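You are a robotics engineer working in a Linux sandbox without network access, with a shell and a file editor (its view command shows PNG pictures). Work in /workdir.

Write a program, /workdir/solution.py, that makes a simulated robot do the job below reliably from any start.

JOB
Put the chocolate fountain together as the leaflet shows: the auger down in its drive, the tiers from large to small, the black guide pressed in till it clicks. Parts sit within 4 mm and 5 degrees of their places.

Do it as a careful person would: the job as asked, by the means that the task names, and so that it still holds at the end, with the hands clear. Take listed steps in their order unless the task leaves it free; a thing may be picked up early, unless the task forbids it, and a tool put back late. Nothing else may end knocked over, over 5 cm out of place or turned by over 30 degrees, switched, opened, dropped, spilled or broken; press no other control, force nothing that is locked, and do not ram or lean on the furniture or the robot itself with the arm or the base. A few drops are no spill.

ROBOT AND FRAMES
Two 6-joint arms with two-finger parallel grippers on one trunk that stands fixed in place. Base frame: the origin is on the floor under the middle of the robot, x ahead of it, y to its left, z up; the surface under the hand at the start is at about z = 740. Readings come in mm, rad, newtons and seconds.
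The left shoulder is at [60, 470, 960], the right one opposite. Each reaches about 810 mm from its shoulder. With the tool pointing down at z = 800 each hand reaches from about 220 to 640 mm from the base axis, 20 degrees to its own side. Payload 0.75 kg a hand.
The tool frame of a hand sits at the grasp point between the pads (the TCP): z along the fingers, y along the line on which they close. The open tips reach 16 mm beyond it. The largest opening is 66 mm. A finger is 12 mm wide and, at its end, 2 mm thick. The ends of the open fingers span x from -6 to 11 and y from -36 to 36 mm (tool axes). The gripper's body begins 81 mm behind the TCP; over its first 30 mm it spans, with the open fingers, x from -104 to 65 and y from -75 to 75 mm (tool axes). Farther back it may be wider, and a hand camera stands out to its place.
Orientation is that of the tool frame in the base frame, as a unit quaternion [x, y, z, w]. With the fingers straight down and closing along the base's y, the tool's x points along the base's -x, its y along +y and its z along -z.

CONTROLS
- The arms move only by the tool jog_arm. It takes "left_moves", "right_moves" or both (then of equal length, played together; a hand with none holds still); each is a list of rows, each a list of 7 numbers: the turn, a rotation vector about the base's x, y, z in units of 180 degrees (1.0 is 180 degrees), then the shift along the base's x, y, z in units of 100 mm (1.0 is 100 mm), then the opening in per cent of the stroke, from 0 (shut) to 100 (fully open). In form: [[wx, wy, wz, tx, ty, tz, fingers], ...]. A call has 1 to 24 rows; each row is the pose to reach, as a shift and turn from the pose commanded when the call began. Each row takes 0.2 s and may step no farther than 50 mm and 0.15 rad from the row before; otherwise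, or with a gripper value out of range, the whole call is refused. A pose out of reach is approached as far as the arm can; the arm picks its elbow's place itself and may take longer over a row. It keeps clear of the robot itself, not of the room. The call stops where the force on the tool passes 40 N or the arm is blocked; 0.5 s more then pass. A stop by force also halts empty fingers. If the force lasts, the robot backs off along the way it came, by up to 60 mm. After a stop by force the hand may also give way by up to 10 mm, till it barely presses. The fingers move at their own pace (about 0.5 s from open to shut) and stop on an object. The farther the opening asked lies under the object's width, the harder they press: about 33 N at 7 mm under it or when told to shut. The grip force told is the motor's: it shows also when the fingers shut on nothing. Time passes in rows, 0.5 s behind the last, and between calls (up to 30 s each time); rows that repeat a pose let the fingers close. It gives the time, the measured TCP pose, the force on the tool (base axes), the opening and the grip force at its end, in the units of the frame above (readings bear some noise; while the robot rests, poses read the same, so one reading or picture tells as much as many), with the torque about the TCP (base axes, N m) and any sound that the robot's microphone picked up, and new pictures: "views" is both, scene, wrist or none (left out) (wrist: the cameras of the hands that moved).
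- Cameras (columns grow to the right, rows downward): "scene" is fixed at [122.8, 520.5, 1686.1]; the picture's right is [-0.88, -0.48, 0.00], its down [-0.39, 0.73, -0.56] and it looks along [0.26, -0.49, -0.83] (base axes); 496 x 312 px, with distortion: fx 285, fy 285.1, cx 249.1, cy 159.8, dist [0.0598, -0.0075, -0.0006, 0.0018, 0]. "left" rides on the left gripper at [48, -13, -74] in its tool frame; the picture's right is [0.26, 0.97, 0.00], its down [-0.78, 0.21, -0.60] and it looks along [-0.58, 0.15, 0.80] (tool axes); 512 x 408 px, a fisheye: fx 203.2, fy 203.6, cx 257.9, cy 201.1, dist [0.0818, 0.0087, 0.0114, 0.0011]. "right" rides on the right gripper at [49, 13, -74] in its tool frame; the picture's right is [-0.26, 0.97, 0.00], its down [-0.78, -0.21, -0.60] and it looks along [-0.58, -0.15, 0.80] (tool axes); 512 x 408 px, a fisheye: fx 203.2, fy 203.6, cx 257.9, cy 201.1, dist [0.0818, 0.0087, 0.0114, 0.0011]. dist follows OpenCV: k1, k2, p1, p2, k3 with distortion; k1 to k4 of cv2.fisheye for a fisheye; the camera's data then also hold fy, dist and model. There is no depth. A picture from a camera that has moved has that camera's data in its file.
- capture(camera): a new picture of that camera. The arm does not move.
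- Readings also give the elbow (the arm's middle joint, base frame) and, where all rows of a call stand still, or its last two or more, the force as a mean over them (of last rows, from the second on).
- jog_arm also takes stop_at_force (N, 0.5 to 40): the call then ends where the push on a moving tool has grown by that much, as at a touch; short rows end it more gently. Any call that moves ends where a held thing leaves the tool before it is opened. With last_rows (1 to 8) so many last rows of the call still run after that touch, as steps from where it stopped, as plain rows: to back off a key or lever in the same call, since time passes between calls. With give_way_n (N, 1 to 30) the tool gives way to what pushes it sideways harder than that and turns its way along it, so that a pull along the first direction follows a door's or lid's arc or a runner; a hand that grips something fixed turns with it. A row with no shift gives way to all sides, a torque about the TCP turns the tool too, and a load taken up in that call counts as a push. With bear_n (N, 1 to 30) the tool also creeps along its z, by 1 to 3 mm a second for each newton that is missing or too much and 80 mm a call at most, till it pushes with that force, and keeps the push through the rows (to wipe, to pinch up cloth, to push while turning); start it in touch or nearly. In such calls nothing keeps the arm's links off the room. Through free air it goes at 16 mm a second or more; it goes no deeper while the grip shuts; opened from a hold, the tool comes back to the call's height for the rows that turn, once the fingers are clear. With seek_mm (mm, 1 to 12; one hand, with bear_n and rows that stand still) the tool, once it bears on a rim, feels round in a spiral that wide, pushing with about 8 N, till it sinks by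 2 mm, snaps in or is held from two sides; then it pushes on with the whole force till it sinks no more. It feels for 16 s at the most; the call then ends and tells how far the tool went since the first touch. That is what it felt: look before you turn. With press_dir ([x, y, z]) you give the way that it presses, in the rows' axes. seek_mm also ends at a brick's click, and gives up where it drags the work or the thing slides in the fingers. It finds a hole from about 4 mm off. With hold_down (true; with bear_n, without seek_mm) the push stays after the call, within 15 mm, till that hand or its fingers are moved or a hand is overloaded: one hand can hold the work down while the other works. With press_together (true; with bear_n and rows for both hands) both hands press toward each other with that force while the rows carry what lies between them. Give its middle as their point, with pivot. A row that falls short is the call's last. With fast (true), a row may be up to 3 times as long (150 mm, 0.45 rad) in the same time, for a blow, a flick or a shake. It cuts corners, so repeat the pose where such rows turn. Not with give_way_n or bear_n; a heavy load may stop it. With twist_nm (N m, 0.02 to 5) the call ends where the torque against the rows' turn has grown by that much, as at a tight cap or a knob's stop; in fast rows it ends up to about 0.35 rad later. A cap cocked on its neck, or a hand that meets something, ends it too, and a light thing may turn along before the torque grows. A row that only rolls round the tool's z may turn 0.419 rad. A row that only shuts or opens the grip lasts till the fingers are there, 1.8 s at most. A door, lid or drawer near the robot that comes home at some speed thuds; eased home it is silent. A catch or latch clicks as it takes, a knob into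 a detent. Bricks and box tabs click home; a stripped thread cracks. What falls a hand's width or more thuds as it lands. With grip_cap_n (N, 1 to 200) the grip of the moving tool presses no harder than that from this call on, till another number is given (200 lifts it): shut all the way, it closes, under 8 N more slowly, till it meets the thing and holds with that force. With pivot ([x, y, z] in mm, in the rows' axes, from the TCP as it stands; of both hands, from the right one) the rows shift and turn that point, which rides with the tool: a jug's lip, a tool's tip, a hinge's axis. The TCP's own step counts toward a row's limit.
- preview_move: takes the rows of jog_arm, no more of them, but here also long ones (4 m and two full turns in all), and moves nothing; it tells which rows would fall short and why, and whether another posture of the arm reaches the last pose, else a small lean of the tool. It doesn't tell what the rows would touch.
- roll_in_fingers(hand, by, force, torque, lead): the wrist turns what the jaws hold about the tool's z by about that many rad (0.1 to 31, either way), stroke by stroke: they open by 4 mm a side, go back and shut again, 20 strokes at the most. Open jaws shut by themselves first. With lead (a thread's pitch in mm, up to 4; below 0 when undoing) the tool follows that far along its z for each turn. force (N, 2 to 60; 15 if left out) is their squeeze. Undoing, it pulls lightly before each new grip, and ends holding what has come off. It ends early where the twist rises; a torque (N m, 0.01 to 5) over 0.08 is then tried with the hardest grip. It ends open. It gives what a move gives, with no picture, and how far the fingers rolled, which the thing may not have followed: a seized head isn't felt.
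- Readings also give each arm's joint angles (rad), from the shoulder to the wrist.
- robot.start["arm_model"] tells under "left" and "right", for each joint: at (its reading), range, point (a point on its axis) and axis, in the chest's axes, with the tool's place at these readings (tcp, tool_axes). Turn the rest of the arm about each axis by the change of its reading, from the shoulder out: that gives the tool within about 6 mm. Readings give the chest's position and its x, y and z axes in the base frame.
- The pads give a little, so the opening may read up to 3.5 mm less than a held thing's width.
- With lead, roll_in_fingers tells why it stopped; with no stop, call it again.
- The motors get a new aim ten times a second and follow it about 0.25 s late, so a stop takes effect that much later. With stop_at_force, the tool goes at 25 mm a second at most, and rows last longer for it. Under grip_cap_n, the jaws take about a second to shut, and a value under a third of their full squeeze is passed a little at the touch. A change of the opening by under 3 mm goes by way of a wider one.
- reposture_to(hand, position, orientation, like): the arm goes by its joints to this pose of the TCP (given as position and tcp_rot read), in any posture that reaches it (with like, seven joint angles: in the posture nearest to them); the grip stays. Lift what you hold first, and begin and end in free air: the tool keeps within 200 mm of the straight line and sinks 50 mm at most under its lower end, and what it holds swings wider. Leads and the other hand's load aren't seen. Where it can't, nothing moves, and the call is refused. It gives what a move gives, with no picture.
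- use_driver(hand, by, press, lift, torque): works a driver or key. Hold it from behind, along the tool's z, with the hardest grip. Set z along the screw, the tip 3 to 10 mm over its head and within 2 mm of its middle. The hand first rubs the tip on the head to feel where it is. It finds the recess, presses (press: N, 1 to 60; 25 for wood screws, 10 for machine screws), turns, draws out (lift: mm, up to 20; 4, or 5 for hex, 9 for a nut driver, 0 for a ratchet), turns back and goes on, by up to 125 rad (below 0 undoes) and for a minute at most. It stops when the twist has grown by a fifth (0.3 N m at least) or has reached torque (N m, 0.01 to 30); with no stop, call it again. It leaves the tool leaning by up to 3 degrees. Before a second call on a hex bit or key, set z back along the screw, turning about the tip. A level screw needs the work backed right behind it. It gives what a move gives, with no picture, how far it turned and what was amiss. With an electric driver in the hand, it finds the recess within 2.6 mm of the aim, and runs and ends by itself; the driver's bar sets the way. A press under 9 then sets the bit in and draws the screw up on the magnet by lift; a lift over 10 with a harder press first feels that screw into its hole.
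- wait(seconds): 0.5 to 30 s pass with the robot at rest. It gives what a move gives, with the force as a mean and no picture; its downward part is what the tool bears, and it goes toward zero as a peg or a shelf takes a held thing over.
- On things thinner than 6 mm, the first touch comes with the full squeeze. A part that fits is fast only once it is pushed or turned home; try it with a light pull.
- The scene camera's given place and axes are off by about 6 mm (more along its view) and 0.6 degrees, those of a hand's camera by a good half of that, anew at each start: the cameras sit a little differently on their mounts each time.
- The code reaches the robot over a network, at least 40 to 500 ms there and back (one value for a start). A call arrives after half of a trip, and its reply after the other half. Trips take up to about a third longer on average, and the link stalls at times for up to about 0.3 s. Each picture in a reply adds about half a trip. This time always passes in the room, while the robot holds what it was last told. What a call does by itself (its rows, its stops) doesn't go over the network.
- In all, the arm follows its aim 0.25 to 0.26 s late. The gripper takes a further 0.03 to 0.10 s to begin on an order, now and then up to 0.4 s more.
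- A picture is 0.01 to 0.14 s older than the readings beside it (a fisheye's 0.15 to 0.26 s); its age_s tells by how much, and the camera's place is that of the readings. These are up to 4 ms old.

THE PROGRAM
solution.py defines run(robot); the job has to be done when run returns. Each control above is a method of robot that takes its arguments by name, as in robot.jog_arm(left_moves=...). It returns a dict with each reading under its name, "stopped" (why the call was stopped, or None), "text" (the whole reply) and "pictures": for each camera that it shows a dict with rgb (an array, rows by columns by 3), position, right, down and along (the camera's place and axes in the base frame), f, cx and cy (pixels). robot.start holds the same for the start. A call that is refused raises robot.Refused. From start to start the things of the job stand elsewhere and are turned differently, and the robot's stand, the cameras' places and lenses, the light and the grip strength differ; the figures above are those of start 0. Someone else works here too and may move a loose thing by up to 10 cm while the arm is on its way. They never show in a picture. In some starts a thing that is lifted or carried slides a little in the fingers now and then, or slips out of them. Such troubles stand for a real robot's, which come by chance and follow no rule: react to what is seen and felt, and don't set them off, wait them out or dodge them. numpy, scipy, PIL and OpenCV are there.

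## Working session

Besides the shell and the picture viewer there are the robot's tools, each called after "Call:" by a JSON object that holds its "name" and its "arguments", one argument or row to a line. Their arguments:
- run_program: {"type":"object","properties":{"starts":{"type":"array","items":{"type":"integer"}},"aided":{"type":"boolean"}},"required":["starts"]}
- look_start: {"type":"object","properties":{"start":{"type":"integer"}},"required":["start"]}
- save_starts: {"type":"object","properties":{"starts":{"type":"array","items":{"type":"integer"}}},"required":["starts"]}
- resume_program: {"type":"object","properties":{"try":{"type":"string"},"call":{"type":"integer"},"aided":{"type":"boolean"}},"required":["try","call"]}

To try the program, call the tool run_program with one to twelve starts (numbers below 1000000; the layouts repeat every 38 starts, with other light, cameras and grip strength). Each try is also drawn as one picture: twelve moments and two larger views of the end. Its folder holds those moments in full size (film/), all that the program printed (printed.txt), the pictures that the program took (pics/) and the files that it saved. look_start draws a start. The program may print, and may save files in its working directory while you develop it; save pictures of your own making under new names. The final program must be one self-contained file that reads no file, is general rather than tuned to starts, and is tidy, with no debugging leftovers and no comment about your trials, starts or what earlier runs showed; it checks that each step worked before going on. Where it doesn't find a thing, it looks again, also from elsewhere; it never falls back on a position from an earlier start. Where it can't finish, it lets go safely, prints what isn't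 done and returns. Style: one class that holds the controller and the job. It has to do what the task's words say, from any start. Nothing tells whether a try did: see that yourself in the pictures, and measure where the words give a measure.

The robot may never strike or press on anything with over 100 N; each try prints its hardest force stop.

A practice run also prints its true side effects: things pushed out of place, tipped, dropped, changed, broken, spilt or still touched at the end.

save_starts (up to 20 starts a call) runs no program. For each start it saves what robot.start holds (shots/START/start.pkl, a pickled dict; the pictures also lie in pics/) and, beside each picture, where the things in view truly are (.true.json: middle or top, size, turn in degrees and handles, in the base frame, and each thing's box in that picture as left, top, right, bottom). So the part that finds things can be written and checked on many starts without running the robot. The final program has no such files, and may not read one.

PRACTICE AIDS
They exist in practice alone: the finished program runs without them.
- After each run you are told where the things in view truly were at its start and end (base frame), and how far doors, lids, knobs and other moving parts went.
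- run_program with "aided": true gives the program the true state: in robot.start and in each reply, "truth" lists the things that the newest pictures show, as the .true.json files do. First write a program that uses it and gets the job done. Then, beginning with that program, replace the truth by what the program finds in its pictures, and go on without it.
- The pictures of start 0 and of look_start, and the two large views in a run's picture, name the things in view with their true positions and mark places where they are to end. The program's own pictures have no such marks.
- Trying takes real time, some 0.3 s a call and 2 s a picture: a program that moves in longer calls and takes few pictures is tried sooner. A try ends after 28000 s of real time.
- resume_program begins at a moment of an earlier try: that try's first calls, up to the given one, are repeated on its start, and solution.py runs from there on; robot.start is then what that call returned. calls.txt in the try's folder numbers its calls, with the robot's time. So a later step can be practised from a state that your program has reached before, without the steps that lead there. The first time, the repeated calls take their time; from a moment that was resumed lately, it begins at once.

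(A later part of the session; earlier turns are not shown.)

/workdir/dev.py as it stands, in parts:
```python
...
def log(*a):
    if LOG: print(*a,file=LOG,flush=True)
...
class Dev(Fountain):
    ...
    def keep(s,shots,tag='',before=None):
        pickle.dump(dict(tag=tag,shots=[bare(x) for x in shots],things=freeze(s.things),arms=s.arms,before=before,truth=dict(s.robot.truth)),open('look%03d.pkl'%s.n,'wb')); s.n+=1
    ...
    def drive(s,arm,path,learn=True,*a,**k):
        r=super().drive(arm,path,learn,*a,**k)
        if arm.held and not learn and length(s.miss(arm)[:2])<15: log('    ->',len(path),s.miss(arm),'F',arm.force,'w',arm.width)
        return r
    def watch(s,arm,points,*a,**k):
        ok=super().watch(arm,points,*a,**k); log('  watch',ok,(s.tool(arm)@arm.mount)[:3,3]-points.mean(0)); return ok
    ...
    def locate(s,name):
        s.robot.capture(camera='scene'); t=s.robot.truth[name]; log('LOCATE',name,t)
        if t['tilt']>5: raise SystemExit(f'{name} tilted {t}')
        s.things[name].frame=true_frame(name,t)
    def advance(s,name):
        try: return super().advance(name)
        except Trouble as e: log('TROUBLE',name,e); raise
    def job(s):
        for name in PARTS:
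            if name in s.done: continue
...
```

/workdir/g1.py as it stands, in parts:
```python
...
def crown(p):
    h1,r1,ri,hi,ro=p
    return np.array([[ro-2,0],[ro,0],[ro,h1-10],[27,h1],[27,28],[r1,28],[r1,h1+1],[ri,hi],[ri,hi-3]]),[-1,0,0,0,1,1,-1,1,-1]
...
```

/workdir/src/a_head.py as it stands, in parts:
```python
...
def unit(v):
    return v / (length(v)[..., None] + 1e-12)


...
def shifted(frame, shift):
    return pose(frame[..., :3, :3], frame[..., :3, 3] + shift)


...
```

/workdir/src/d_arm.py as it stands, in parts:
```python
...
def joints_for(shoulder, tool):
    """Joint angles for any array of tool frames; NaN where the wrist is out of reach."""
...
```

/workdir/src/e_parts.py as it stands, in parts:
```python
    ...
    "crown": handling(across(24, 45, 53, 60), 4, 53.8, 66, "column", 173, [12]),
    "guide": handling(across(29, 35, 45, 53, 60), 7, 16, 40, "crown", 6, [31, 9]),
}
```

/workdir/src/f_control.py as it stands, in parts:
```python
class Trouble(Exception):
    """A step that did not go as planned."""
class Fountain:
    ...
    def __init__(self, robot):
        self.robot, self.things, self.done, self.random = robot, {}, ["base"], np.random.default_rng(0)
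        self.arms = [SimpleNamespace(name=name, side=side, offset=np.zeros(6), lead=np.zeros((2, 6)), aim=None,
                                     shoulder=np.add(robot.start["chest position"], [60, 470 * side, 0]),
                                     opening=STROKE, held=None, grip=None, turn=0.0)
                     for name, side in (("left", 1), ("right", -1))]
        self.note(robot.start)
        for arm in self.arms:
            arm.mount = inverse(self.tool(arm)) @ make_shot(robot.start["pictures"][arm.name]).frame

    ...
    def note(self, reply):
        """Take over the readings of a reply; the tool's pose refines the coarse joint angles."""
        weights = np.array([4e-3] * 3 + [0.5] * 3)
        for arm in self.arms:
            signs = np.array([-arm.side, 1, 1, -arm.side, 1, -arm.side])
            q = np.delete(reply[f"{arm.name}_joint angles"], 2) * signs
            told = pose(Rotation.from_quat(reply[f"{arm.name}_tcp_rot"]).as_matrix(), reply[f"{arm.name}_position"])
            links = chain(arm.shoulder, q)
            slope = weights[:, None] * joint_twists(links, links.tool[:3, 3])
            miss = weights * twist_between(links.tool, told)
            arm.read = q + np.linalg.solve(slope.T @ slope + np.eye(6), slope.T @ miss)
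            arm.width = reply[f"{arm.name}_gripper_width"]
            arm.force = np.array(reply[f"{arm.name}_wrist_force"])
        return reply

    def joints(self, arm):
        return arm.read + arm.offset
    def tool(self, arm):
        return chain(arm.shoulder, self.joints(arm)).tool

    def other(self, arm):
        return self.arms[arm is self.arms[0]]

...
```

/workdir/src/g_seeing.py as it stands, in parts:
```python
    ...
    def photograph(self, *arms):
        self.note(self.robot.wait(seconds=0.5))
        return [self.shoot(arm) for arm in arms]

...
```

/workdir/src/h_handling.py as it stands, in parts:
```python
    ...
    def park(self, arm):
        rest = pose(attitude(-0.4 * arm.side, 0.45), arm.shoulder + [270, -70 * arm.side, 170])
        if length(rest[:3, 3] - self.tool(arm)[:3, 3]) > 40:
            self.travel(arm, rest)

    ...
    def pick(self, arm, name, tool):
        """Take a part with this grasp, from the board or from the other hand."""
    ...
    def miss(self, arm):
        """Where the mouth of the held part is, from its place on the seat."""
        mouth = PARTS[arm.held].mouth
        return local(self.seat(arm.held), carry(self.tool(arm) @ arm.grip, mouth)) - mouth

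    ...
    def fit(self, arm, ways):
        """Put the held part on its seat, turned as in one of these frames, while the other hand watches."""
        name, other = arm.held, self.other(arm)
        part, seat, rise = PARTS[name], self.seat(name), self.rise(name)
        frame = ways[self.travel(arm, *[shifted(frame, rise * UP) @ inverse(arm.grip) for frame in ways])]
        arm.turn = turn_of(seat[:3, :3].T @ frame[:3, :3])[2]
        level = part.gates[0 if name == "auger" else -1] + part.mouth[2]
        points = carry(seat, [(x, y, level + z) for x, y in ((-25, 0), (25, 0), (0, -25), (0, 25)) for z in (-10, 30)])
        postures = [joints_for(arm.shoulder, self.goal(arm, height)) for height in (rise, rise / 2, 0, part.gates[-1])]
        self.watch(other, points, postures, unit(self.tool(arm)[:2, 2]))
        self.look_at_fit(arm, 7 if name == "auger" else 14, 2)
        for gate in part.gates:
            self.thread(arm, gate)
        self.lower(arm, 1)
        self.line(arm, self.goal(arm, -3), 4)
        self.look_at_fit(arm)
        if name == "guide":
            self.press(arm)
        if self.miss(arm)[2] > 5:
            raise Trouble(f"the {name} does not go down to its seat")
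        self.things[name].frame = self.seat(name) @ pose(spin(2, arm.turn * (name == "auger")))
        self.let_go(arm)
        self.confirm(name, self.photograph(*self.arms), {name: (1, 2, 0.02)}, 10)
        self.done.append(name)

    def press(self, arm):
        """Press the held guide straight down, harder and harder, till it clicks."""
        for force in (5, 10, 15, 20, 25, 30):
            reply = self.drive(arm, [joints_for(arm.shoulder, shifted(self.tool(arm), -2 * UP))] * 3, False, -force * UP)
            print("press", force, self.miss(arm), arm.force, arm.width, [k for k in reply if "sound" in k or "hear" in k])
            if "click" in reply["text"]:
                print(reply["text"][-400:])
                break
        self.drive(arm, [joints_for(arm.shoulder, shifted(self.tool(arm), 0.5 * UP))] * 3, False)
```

Call:
{"name": "run_program", "arguments": {
  "starts": [2,3,5],
  "aided": true
}}

```text
start 2: the program ran to its end; ended at 907 s after 554 calls; force stops 2, the hardest at 43 N; side effects: fount guide is still touched; picture: runs/023_start2/film.png
truly, at the start (base frame, mm): fountain base middle [553.0, 39.0, 802.0], turned -135.0 degrees; fountain basin middle [580.0, 389.0, 773.0], turned -13.0 degrees; fountain column middle [577.0, -131.0, 846.0], turned -54.0 degrees; fountain auger middle [548.0, -210.0, 861.0], turned -90.0 degrees; large tier middle [371.0, -199.0, 775.0], turned 47.0 degrees; middle tier middle [347.0, -17.0, 772.0], turned -169.0 degrees; small tier middle [356.0, 217.0, 771.0], turned -164.0 degrees; fountain crown middle [319.0, 400.0, 768.0], turned 144.0 degrees; auger guide middle [429.0, 306.0, 771.0], turned -169.0 degrees; auger holder middle [548.0, -210.0, 776.0], turned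 -90.0 degrees; walnut serving board middle [472.0, 105.0, 747.0], turned -90.0 degrees
truly, at the end (base frame, mm): fountain base middle [553.0, 39.0, 802.0], turned -135.0 degrees; fountain basin middle [557.0, 35.0, 848.0], turned -18.0 degrees; fountain column middle [558.0, 34.0, 925.0], turned -18.0 degrees; large tier middle [557.0, 34.0, 904.0], turned 119.0 degrees; middle tier middle [557.0, 34.0, 946.0], turned -150.0 degrees; small tier middle [558.0, 34.0, 984.0], turned 127.0 degrees; fountain crown middle [558.0, 34.0, 1019.0], turned 169.0 degrees; auger guide middle [556.0, 31.0, 1031.0], turned -131.0 degrees; walnut serving board middle [472.0, 105.0, 747.0], turned -90.0 degrees; fountain leaflet middle [823.0, 31.0, 873.0], turned -81.0 degrees; auger holder middle [548.0, -210.0, 776.0], turned -90.0 degrees
basin: the basin is not where it was expected
press 5 [0.2 0.4 3.1] [ 2.3 -2.1  7.1] 14.8 []
press 10 [0.2 0.5 3.1] [-0.9  0.3 11.7] 14.8 []
press 15 [0.1 0.9 2.8] [ 0.3 -1.2 17.8] 14.8 []
press 20 [-0.2  0.2 -0.7] [ 0.1 -1.3 20.5] 14.8 []
press 25 [-0.2  0.5 -3.2] [ 1.2 -0.8 30.3] 14.9 []
guide: the left arm was stopped: stopped in row 3 (left hand): the force on the tool passed its limit at 43 N (the readings are from after the stop); the commanded pose is now the measured one
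guide: the guide is not where it was expected
guide: the guide is not where it was expected
guide: the guide is not where it was expected
press 5 [-0.3  0.1  3.4] [ 4.6 -2.1  9.4] 13.7 []
press 10 [-0.6  0.5  3.4] [ 2.  -0.5 13.3] 13.7 []
press 15 [-1.2 -1.1  3. ] [ 4.1 -2.6 18.8] 13.7 []
press 20 [-1.3 -1.7 -0.5] [ 0.7 -2.8 22. ] 13.7 []
press 25 [-1.4 -1.  -3.1] [ 0.  -1.2 30.1] 13.9 []
guide: the left arm was stopped: stopped in row 3 (left hand): the force on the tool passed its limit at 41 N (the readings are from after the stop); the commanded pose is now the measured one
FAILED guide
wall 716 cpu 45

start 3: the program ran to its end; ended at 1313 s after 745 calls; force stops 2, the hardest at 41 N; side effects: fount guide is still touched; picture: runs/023_start3/film.png
truly, at the start (base frame, mm): fountain base middle [541.0, 130.0, 802.0], turned -77.0 degrees; fountain basin middle [568.0, 373.0, 773.0], turned -16.0 degrees; fountain column middle [516.0, -92.0, 846.0], turned -178.0 degrees; fountain auger middle [548.0, -210.0, 861.0], turned -90.0 degrees; large tier middle [352.0, -266.0, 775.0], turned -35.0 degrees; middle tier middle [341.0, -25.0, 772.0], turned 88.0 degrees; small tier middle [376.0, 301.0, 771.0], turned 118.0 degrees; fountain crown middle [375.0, 419.0, 768.0], turned -89.0 degrees; auger guide middle [558.0, -8.0, 771.0], turned 59.0 degrees; walnut serving board middle [470.0, 104.0, 747.0], turned -90.0 degrees; auger holder middle [548.0, -210.0, 776.0], turned -90.0 degrees
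truly, at the end (base frame, mm): fountain base middle [541.0, 130.0, 802.0], turned -77.0 degrees; fountain basin middle [546.0, 131.0, 848.0], turned -30.0 degrees; fountain column middle [546.0, 131.0, 924.0], turned -129.0 degrees; fountain auger middle [546.0, 131.0, 940.0], turned 47.0 degrees; large tier middle [547.0, 131.0, 903.0], turned 51.0 degrees; middle tier middle [547.0, 131.0, 945.0], turned 102.0 degrees; small tier middle [546.0, 131.0, 984.0], turned 58.0 degrees; fountain crown middle [348.0, 37.0, 798.0], turned -2.0 degrees; auger guide middle [351.0, 42.0, 809.0], turned -179.0 degrees; walnut serving board middle [470.0, 104.0, 747.0], turned -90.0 degrees; auger holder middle [548.0, -210.0, 776.0], turned -89.0 degrees; fountain leaflet middle [854.0, 127.0, 873.0], turned -88.0 degrees
press 5 [0.  0.2 3.2] [ 4.  -3.1  9.5] 14.1 []
press 10 [0.1 0.5 3. ] [ 2.5 -1.8 12.8] 14.1 []
press 15 [0.5 0.8 2.9] [ 3.9 -4.3 20.4] 14.1 []
press 20 [0.7 1.2 2.6] [ 1.9 -1.4 25.1] 14.1 []
press 25 [ 0.9  1.7 -0.2] [ 1.5 -1.2 31.9] 14.0 []
guide: the left arm was stopped: stopped in row 3 (left hand): the force on the tool passed its limit at 40 N (the readings are from after the stop); the commanded pose is now the measured one
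press 5 [0.4 0.8 2.7] [ 2.3 -1.9  9.1] 13.8 []
press 10 [0.7 1.2 2.5] [ 2.4 -1.1 15.4] 13.8 []
press 15 [0.5 1.2 2.4] [ 3.4 -3.3 19.9] 13.8 []
press 20 [0.7 1.4 1. ] [ 0.8  0.6 23.1] 13.8 []
press 25 [ 1.4  2.2 -0.1] [ 1.8 -0.7 32.5] 13.8 []
guide: the left arm was stopped: stopped in row 4 (left hand): the force on the tool passed its limit at 41 N (the readings are from after the stop); the commanded pose is now the measured one
guide: the guide does not slide on
guide: the guide is not where it was expected
guide: the guide is not where it was expected
FAILED guide
wall 1057 cpu 61

start 5: the program ran to its end; ended at 970 s after 546 calls; force stops 2, the hardest at 41 N; side effects: fount guide is still touched; picture: runs/023_start5/film.png
truly, at the start (base frame, mm): fountain base middle [533.0, 42.0, 802.0], turned 145.0 degrees; fountain basin middle [528.0, 342.0, 773.0], turned 91.0 degrees; fountain column middle [582.0, -157.0, 846.0], turned -138.0 degrees; fountain auger middle [498.0, -205.0, 861.0], turned -90.0 degrees; large tier middle [353.0, -205.0, 775.0], turned -90.0 degrees; middle tier middle [323.0, 3.0, 772.0], turned -166.0 degrees; small tier middle [300.0, 249.0, 771.0], turned -19.0 degrees; fountain crown middle [318.0, 133.0, 768.0], turned 49.0 degrees; auger guide middle [523.0, 196.0, 771.0], turned -41.0 degrees; walnut serving board middle [423.0, 110.0, 747.0], turned -90.0 degrees; auger holder middle [498.0, -205.0, 776.0], turned -90.0 degrees
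truly, at the end (base frame, mm): fountain base middle [533.0, 42.0, 802.0], turned 145.0 degrees; fountain basin middle [531.0, 37.0, 848.0], turned 48.0 degrees; fountain column middle [530.0, 37.0, 924.0], turned -164.0 degrees; fountain auger middle [530.0, 37.0, 940.0], turned -34.0 degrees; large tier middle [531.0, 37.0, 903.0], turned -125.0 degrees; middle tier middle [530.0, 37.0, 945.0], turned 161.0 degrees; small tier middle [530.0, 37.0, 984.0], turned 50.0 degrees; fountain crown middle [326.0, -3.0, 768.0], turned 17.0 degrees; auger guide middle [528.0, 52.0, 1037.0], turned 0.0 degrees; walnut serving board middle [423.0, 110.0, 747.0], turned -90.0 degrees; auger holder middle [498.0, -205.0, 776.0], turned -90.0 degrees; fountain leaflet middle [796.0, 95.0, 873.0], turned -101.0 degrees
press 5 [-1.1  0.1  3.1] [0.  0.7 5.8] 14.6 []
press 10 [-1.7 -0.   3. ] [ 2.1 -1.3 14.2] 14.3 []
press 15 [-2.  -0.1  2.9] [-0.9 -0.4 17.8] 14.3 []
press 20 [-1.3 -0.3 -1.5] [ 1.1 -0.2 22. ] 14.3 []
press 25 [-1.9 -0.3 -4.7] [ 0.1  1.4 30.3] 14.3 []
guide: the left arm was stopped: stopped in row 3 (left hand): the force on the tool passed its limit at 41 N (the readings are from after the stop); the commanded pose is now the measured one
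guide: the guide is not where it was expected
press 5 [-0.3 -0.3  2.9] [ 3.5 -2.   9. ] 13.9 []
press 10 [-1.2 -0.4  2.7] [ 2.6 -1.4 15.3] 14.3 []
press 15 [-1.  -0.5  2.3] [ 0.8 -0.4 18.2] 14.3 []
press 20 [-1.9 -0.5  2.1] [ 4.4 -1.5 28.6] 14.3 []
press 25 [-1.7 -0.9 -2.9] [ 0.6 -0.9 30.1] 13.9 []
guide: the left arm was stopped: stopped in row 6 (left hand): the force on the tool passed its limit at 40 N (the readings are from after the stop); the commanded pose is now the measured one
guide: the guide is not where it was expected
guide: the guide is not where it was expected
FAILED guide
wall 745 cpu 46
```

```bash
cd /workdir; grep -h -E "SEATED|TROUBLE|LOCATE|wall|^pick|^pass" runs/023_start*/log.txt | cut -c1-170
```

```text
pick #20  basin left pitch 44 az -66 at [580. 389. 754.]
TROUBLE basin the basin is not where it was expected
LOCATE basin {'name': 'fountain basin', 'centre': [501.0, 413.0, 773.0], 'size': [194.0, 194.0, 38.0], 'yaw': -12.0, 'tilt': 0, 'foot_top_z': [754.0, 792.0]}
pick #26  basin left pitch 44 az -72 at [501. 413. 754.]
SEATED basin [-0.2 -0.7 -0.4] {'centre': [557.0, 35.0, 848.0], 'tilt': 0, 'foot_top_z': [829.0, 867.0], 'yaw': -18.0}
wall 59 cpu 7
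pick #61  column right pitch 65 az -16 at [ 577. -131.  754.]
SEATED column [ 0.3 -0.1 -0.6] {'centre': [558.0, 36.0, 924.0], 'tilt': 0, 'foot_top_z': [832.0, 1017.0], 'yaw': -15.0}
wall 120 cpu 11
pick #114  auger right pitch 90 az -45 at [ 548. -210.  758.]
SEATED auger [0.6 0.2 0.4] {'centre': [557.0, 36.0, 940.0], 'tilt': 0, 'foot_top_z': [837.0, 1044.0], 'yaw': -16.0}
wall 210 cpu 14
pick #187  large right pitch 66 az -51 at [ 371. -199.  754.]
SEATED large [0.5 0.3 1.1] {'centre': [556.0, 35.0, 903.0], 'tilt': 0, 'foot_top_z': [883.0, 924.0], 'yaw': 120.0}
wall 277 cpu 18
pick #240  middle left pitch 60 az -94 at [347. -17. 754.]
SEATED middle [0.6 0.1 0.3] {'centre': [556.0, 35.0, 945.0], 'tilt': 0, 'foot_top_z': [927.0, 964.0], 'yaw': -149.0}
wall 347 cpu 22
pick #292  small left pitch 60 az 61 at [356. 217. 754.]
SEATED small [0.  0.5 1. ] {'centre': [557.0, 35.0, 984.0], 'tilt': 0, 'foot_top_z': [967.0, 1001.0], 'yaw': 128.0}
wall 405 cpu 26
pick #338  crown left pitch 53 az -119 at [319. 400. 754.]
SEATED crown [-0.  -0.4  0.7] {'centre': [556.0, 35.0, 1019.0], 'tilt': 0, 'foot_top_z': [1005.0, 1033.0], 'yaw': -166.0}
wall 460 cpu 30
pick #385  guide left pitch 53 az -124 at [429. 306. 754.]
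TROUBLE guide the left arm was stopped: stopped in row 3 (left hand): the force on the tool passed its limit at 43 N (the readings are from after the stop); the commanded
pass_on #440  left
TROUBLE guide the guide is not where it was expected
LOCATE guide {'name': 'auger guide', 'centre': [331.0, -35.0, 780.0], 'size': [27.0, 31.0, 34.0], 'yaw': -151.0, 'tilt': 0, 'foot_top_z': [763.0, 797.0]}
pick #452  guide left pitch 53 az -98 at [331. -35. 763.]
pass_on #465  left
TROUBLE guide the guide is not where it was expected
LOCATE guide {'name': 'auger guide', 'centre': [333.0, -30.0, 780.0], 'size': [27.0, 31.0, 34.0], 'yaw': -158.0, 'tilt': 0, 'foot_top_z': [763.0, 797.0]}
pick #476  guide left pitch 53 az -98 at [333. -30. 763.]
pass_on #488  left
TROUBLE guide the guide is not where it was expected
LOCATE guide {'name': 'auger guide', 'centre': [332.0, -34.0, 780.0], 'size': [27.0, 31.0, 34.0], 'yaw': -162.0, 'tilt': 0, 'foot_top_z': [763.0, 797.0]}
pick #499  guide left pitch 53 az -102 at [332. -34. 763.]
TROUBLE guide the left arm was stopped: stopped in row 3 (left hand): the force on the tool passed its limit at 41 N (the readings are from after the stop); the commanded
pick #20  basin left pitch 44 az -68 at [568. 373. 754.]
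SEATED basin [-0. -0. -0.] {'centre': [547.0, 131.0, 848.0], 'tilt': 0, 'foot_top_z': [829.0, 867.0], 'yaw': -30.0}
wall 62 cpu 6
pick #65  column left pitch 65 az -28 at [516. -92. 754.]
SEATED column [ 1.2  0.3 -0.1] {'centre': [546.0, 132.0, 924.0], 'tilt': 0, 'foot_top_z': [832.0, 1017.0], 'yaw': -129.0}
wall 114 cpu 9
pick #108  auger right pitch 90 az -22 at [ 548. -210.  758.]
pass_on #125  right
pick #128  auger left pitch 80 az -134 at [324.6  92.8 898.8]
SEATED auger [-0.7 -0.9  0.3] {'centre': [546.0, 131.0, 940.0], 'tilt': 0, 'foot_top_z': [837.0, 1044.0], 'yaw': 43.0}
wall 241 cpu 17
pick #208  large right pitch 45 az -50 at [ 352. -266.  754.]
pass_on #222  right
pick #232  large left pitch 45 az -38 at [481.6 -86.1 753.9]
SEATED large [1.3 0.5 0.9] {'centre': [547.0, 131.0, 903.0], 'tilt': 0, 'foot_top_z': [883.0, 924.0], 'yaw': 51.0}
wall 335 cpu 23
pick #289  middle left pitch 60 az -92 at [341. -25. 754.]
SEATED middle [0.4 0.8 0.1] {'centre': [547.0, 131.0, 945.0], 'tilt': 0, 'foot_top_z': [927.0, 964.0], 'yaw': 102.0}
wall 404 cpu 28
pick #343  small left pitch 53 az 58 at [376. 301. 754.]
SEATED small [0.1 0.7 1. ] {'centre': [547.0, 132.0, 984.0], 'tilt': 0, 'foot_top_z': [967.0, 1001.0], 'yaw': 58.0}
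wall 469 cpu 31
pick #392  crown left pitch 45 az -112 at [375. 419. 754.]
SEATED crown [0.5 0.  0.9] {'centre': [546.0, 131.0, 1019.0], 'tilt': 0, 'foot_top_z': [1005.0, 1033.0], 'yaw': -48.0}
wall 520 cpu 35
pick #433  guide right pitch 45 az 66 at [558.  -8. 754.]
pass_on #446  right
pick #456  guide left pitch 35 az -38 at [361.5 -81.9 754.3]
TROUBLE guide the left arm was stopped: stopped in row 3 (left hand): the force on the tool passed its limit at 40 N (the readings are from after the stop); the commanded
pass_on #510  left
pick #521  guide left pitch 35 az 8 at [365.1  44.2 754.1]
TROUBLE guide the left arm was stopped: stopped in row 4 (left hand): the force on the tool passed its limit at 41 N (the readings are from after the stop); the commanded
pass_on #585  left
pick #596  guide left pitch 35 az 7 at [365.   46.3 754.1]
TROUBLE guide the guide does not slide on
TROUBLE guide the guide is not where it was expected
pass_on #741  left
TROUBLE guide the guide is not where it was expected
pick #20  basin left pitch 44 az 46 at [528. 342. 754.]
SEATED basin [-0.4  0.7 -0.4] {'centre': [530.0, 37.0, 848.0], 'tilt': 0, 'foot_top_z': [829.0, 867.0], 'yaw': 48.0}
wall 58 cpu 7
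pick #55  column right pitch 55 az 95 at [ 582. -157.  754.]
SEATED column [-0.1 -0.6 -1. ] {'centre': [530.0, 38.0, 924.0], 'tilt': 0, 'foot_top_z': [832.0, 1017.0], 'yaw': -163.0}
wall 104 cpu 10
pick #93  auger right pitch 90 az -30 at [ 498. -205.  758.]
SEATED auger [0.  0.7 0.4] {'centre': [530.0, 38.0, 940.0], 'tilt': 0, 'foot_top_z': [837.0, 1044.0], 'yaw': -34.0}
wall 207 cpu 14
pick #178  large right pitch 66 az 113 at [ 353. -205.  754.]
SEATED large [-0.1 -0.4  1.3] {'centre': [530.0, 38.0, 903.0], 'tilt': 0, 'foot_top_z': [883.0, 924.0], 'yaw': -125.0}
wall 277 cpu 18
pick #235  middle right pitch 65 az 112 at [323.   3. 754.]
SEATED middle [ 0.5 -0.6  0.5] {'centre': [529.0, 37.0, 945.0], 'tilt': 0, 'foot_top_z': [927.0, 964.0], 'yaw': 160.0}
wall 343 cpu 23
pick #284  small left pitch 53 az -139 at [300. 249. 754.]
SEATED small [-0.4 -0.1  1.2] {'centre': [530.0, 37.0, 984.0], 'tilt': 0, 'foot_top_z': [967.0, 1001.0], 'yaw': 49.0}
wall 409 cpu 26
pick #328  crown left pitch 53 az -138 at [318. 133. 754.]
SEATED crown [-0.5  0.1  0.6] {'centre': [530.0, 37.0, 1019.0], 'tilt': 0, 'foot_top_z': [1005.0, 1033.0], 'yaw': 115.0}
wall 456 cpu 30
pick #366  guide left pitch 45 az -94 at [523. 196. 754.]
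TROUBLE guide the left arm was stopped: stopped in row 3 (left hand): the force on the tool passed its limit at 41 N (the readings are from after the stop); the commanded
pass_on #420  left
TROUBLE guide the guide is not where it was expected
LOCATE guide {'name': 'auger guide', 'centre': [315.0, -17.0, 780.0], 'size': [27.0, 31.0, 34.0], 'yaw': -37.0, 'tilt': 0, 'foot_top_z': [763.0, 797.0]}
pick #432  guide left pitch 45 az -97 at [315. -17. 763.]
TROUBLE guide the left arm was stopped: stopped in row 6 (left hand): the force on the tool passed its limit at 40 N (the readings are from after the stop); the commanded
pass_on #487  left
pick #498  guide left pitch 45 az -98 at [314.2 -11.8 754.1]
TROUBLE guide the guide is not where it was expected
TROUBLE guide the guide is not where it was expected
```

```bash
cd /workdir
sed -n '/^fit.*guide/,/TROUBLE/p' runs/023_start2/log.txt | head -42 | cut -c1-200; grep -h "^  \[" runs/023*/log.txt | cut -c1-220 | head; grep -il -E "click|sound|heard" runs/023_start2/* 2>/dev/null
```

```text
fit #399  guide left width 14.8
  watch True [-116.7  -88.5   74.7]
  look 66 guide 0.75/117 d[0.9 2.1 0.1] tilt[ 2.3 -4. ] crown 0.70/534 d[-0.2 -0.6  0.1] tilt[0.1 0. ]
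thread #405  31
    -> 8 [ 1.3 -0.6 34.6] F [ 6.3 -4.9  2. ] w 14.8
  look 67 guide 0.75/123 d[-0.2 -0.4  0.2] tilt[0.4 0. ] crown 0.71/538 d[-0.  -0.  -0.1] tilt[0.2 0.1]
    -> 6 [ 0.3 -0.5 24.6] F [ 2.3 -1.6  1.3] w 14.8
thread #417  9
    -> 5 [ 0.  -1.4 13.6] F [-4.9  3.4 -1.7] w 14.8
  look 68 guide 0.73/124 d[0.3 0.  0.3] tilt[0.4 0. ] crown 0.72/526 d[ 0.2  0.2 -0.1] tilt[0.4 0.2]
  [425 jog_arm t=710.7] None {'heard': 'snap'}
    -> 6 [ 0.1 -0.1  4. ] F [ 1.  -0.4  1. ] w 14.8
    -> 4 [0.1 1.1 3.4] F [ 3.8 -2.3  5.4] w 14.8
  look 69 guide 0.82/73 d[-0.7  0.1 -0. ] tilt[0.2 0.2] crown 0.75/461 d[ 0.2 -0.3 -0. ] tilt[0.1 0.2]
    -> 3 [0.2 0.4 3.1] F [ 2.3 -2.1  7.1] w 14.8
    -> 3 [0.2 0.5 3.1] F [-0.9  0.3 11.7] w 14.8
    -> 3 [0.1 0.9 2.8] F [ 0.3 -1.2 17.8] w 14.8
    -> 3 [-0.2  0.2 -0.7] F [ 0.1 -1.3 20.5] w 14.8
    -> 3 [-0.2  0.5 -3.2] F [ 1.2 -0.8 30.3] w 14.9
  [435 jog_arm t=724.5] stopped in row 3 (left hand): the force on the tool passed its limit at 43 N (the readings are from after the stop); the commanded pose is now the measured one {}
TROUBLE guide the left arm was stopped: stopped in row 3 (left hand): the force on the tool passed its limit at 43 N (the readings are from after the stop); the commanded pose is now the measured one
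fit #511  guide left width 13.7
  watch True [-152.   -65.7   88.2]
  look 86 guide 0.49/99 d[-0.6 -0.2  0.7] tilt[0.6 0.3] crown 0.27/529 d[-0.7  1.3 -0.5] tilt[0.2 0.8]
thread #518  31
    -> 6 [ 1.2  1.2 35.9] F [ 8.3 -4.7  3.1] w 13.7
  look 87 guide 0.46/101 d[ 0.4 -0.7 -1.2] tilt[-0.   0.6] crown 0.24/534 d[ 0.3  0.  -0.5] tilt[0.1 0.9]
    -> 6 [ 0.4  0.6 22. ] F [ 1.3 -0.6 -1.7] w 13.7
thread #528  9
    -> 4 [-0.1  0.2 17.9] F [ 2.1 -1.4  1.1] w 13.7
  look 88 guide 0.48/86 d[ 0.1  0.4 -0.8] tilt[0.1 0.7] crown 0.30/492 d[-0.1 -1.8  0.1] tilt[-0.3  2. ]
    -> 6 [-0.4  0.6  6. ] F [ 4.1 -1.9  1.2] w 13.7
    -> 4 [-1.5  0.6  4.4] F [ 4.1 -1.7  4. ] w 13.7
    -> 4 [-0.4  1.8  4. ] F [ 4.5 -1.9  7.9] w 13.7
  look 89 guide 0.71/40 d[0.2 0.2 0. ] tilt[-1.  3.] crown 0.73/437 d[ 1.8 -0.4  0.5] tilt[ 0.5 -0.2]
    -> 3 [-0.3  0.1  3.4] F [ 4.6 -2.1  9.4] w 13.7
    -> 3 [-0.6  0.5  3.4] F [ 2.  -0.5 13.3] w 13.7
    -> 3 [-1.2 -1.1  3. ] F [ 4.1 -2.6 18.8] w 13.7
    -> 3 [-1.3 -1.7 -0.5] F [ 0.7 -2.8 22. ] w 13.7
    -> 3 [-1.4 -1.  -3.1] F [ 0.  -1.2 30.1] w 13.9
  [554 jog_arm t=907.4] stopped in row 3 (left hand): the force on the tool passed its limit at 41 N (the readings are from after the stop); the commanded pose is now the measured one {}
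TROUBLE guide the left arm was stopped: stopped in row 3 (left hand): the force on the tool passed its limit at 41 N (the readings are from after the stop); the commanded pose is now the measured one
  [425 jog_arm t=710.7] None {'heard': 'snap'}
  [435 jog_arm t=724.5] stopped in row 3 (left hand): the force on the tool passed its limit at 43 N (the readings are from after the stop); the commanded pose is now the measured one {}
  [554 jog_arm t=907.4] stopped in row 3 (left hand): the force on the tool passed its limit at 41 N (the readings are from after the stop); the commanded pose is now the measured one {}
  [495 jog_arm t=881.9] None {'heard': 'snap'}
  [505 jog_arm t=896.7] stopped in row 3 (left hand): the force on the tool passed its limit at 40 N (the readings are from after the stop); the commanded pose is now the measured one {}
  [580 jog_arm t=1024.4] stopped in row 4 (left hand): the force on the tool passed its limit at 41 N (the readings are from after the stop); the commanded pose is now the measured one {}
  [405 jog_arm t=717.1] None {'heard': 'snap'}
  [415 jog_arm t=732.0] stopped in row 3 (left hand): the force on the tool passed its limit at 41 N (the readings are from after the stop); the commanded pose is now the measured one {}
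  [482 jog_arm t=855.7] stopped in row 6 (left hand): the force on the tool passed its limit at 40 N (the readings are from after the stop); the commanded pose is now the measured one {}
  [509 jog_arm t=913.7] None {'heard': 'pop'}
runs/023_start2/log.txt
runs/023_start2/look020.pkl
runs/023_start2/look023.pkl
runs/023_start2/look035.pkl
runs/023_start2/look036.pkl
runs/023_start2/look038.pkl
runs/023_start2/look043.pkl
runs/023_start2/look045.pkl
runs/023_start2/look046.pkl
runs/023_start2/look047.pkl
runs/023_start2/look055.pkl
runs/023_start2/look060.pkl
runs/023_start2/look062.pkl
```

```bash
cd /workdir && python - <<'EOF'
def sub(f,a,b):
    s=open(f).read(); assert s.count(a)>=1,(f,a); open(f,'w').write(s.replace(a,b,1))
s=open('src/h_handling.py').read()
i=s.index('    def press(self')
open('src/h_handling.py','w').write(s[:i]+'''    def press(self, arm):
        """Press the held guide straight down, a little harder each time, till it clicks."""
        for force in (4, 8, 12, 16):
            if not self.clicked:
                self.drive(arm, [joints_for(arm.shoulder, shifted(self.tool(arm), -2 * UP))] * 3, False, -force * UP)
        if not self.clicked:
            raise Trouble("the guide does not click")
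''')
sub('src/h_handling.py','''        if self.miss(arm)[2] > 5:
            raise Trouble(f"the {name} does not go down to its seat")
''','''        elif self.miss(arm)[2] > 5:
            raise Trouble(f"the {name} does not go down to its seat")
        self.drive(arm, [self.joints(arm)], False)
''')
sub('src/f_control.py','''        return reply

    def joints''','''        heard = str(reply.get("heard"))
        self.clicked = "snap" in heard or "click" in heard or self.clicked and "pop" not in heard
        return reply

    def joints''')
sub('src/f_control.py','''        self.note(robot.start)
''','''        self.clicked = False
        self.note(robot.start)
''')
sub('src/e_parts.py','"crown", 6, [31, 9]','"crown", 9, [30, 9]')
sub('src/h_handling.py','''        name, other = arm.held, self.other(arm)
        part, seat''','''        name, other, self.clicked = arm.held, self.other(arm), False
        part, seat''')
sub('dev.py','''        if t['tilt']>5: raise''','''        if t['tilt']>5:
            for arm in s.arms: s.park(arm)
            for arm in s.arms:
                for k in range(2):
                    if s.watch(arm,np.array([t['centre']])+[[30,0,0],[-30,0,0],[0,30,0],[0,-30,0]],None,unit(s.tool(arm)[:2,2])): s.keep(s.photograph(arm),[name])
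                s.park(arm)
        if t['tilt']>5: raise''')
EOF
cat > summ.py <<'EOF'
import sys,glob,re
for d in sorted(glob.glob(f'/workdir/runs/{sys.argv[1]}_start*'),key=lambda d:int(d.split('start')[1])):
    L=open(d+'/log.txt').read().split('\n'); out=[]; cur=None; feel=0; thr=0
    for l in L:
        if l.startswith('pick'): out.append(l.split()[3][0].upper())
        if l.startswith('    -> 14 '): feel+=1
        if l.startswith('SEATED'):
            m=re.search(r"'foot_top_z': \[(\d+)",l); out.append(f"{l.split()[1][:3]}{m.group(1) if m else ''}"+(f'~{feel}' if feel else '')+' |'); feel=0
        if l.startswith('TROUBLE'): out.append('\n    !'+re.sub(r'stopped in row \d+ \(\w+ hand\): |; the commanded.*|\(the readings.*','',l[8:])+'\n   ')
        if l.startswith('LOCATE'): out.append('@'+''.join(re.findall(r"'centre': (\[.*?\])|$",l)[:1])+' tilt'+''.join(re.findall(r"'tilt': (\d+)",l)))
        if "'heard'" in l: out.append('<'+re.search(r"'heard': '(.*?)'",l).group(1)+'>')
    print(d.split('start')[1],' '.join(out),[l for l in L if l.startswith('wall')][-1:])
EOF
```

```text
(no output)
```

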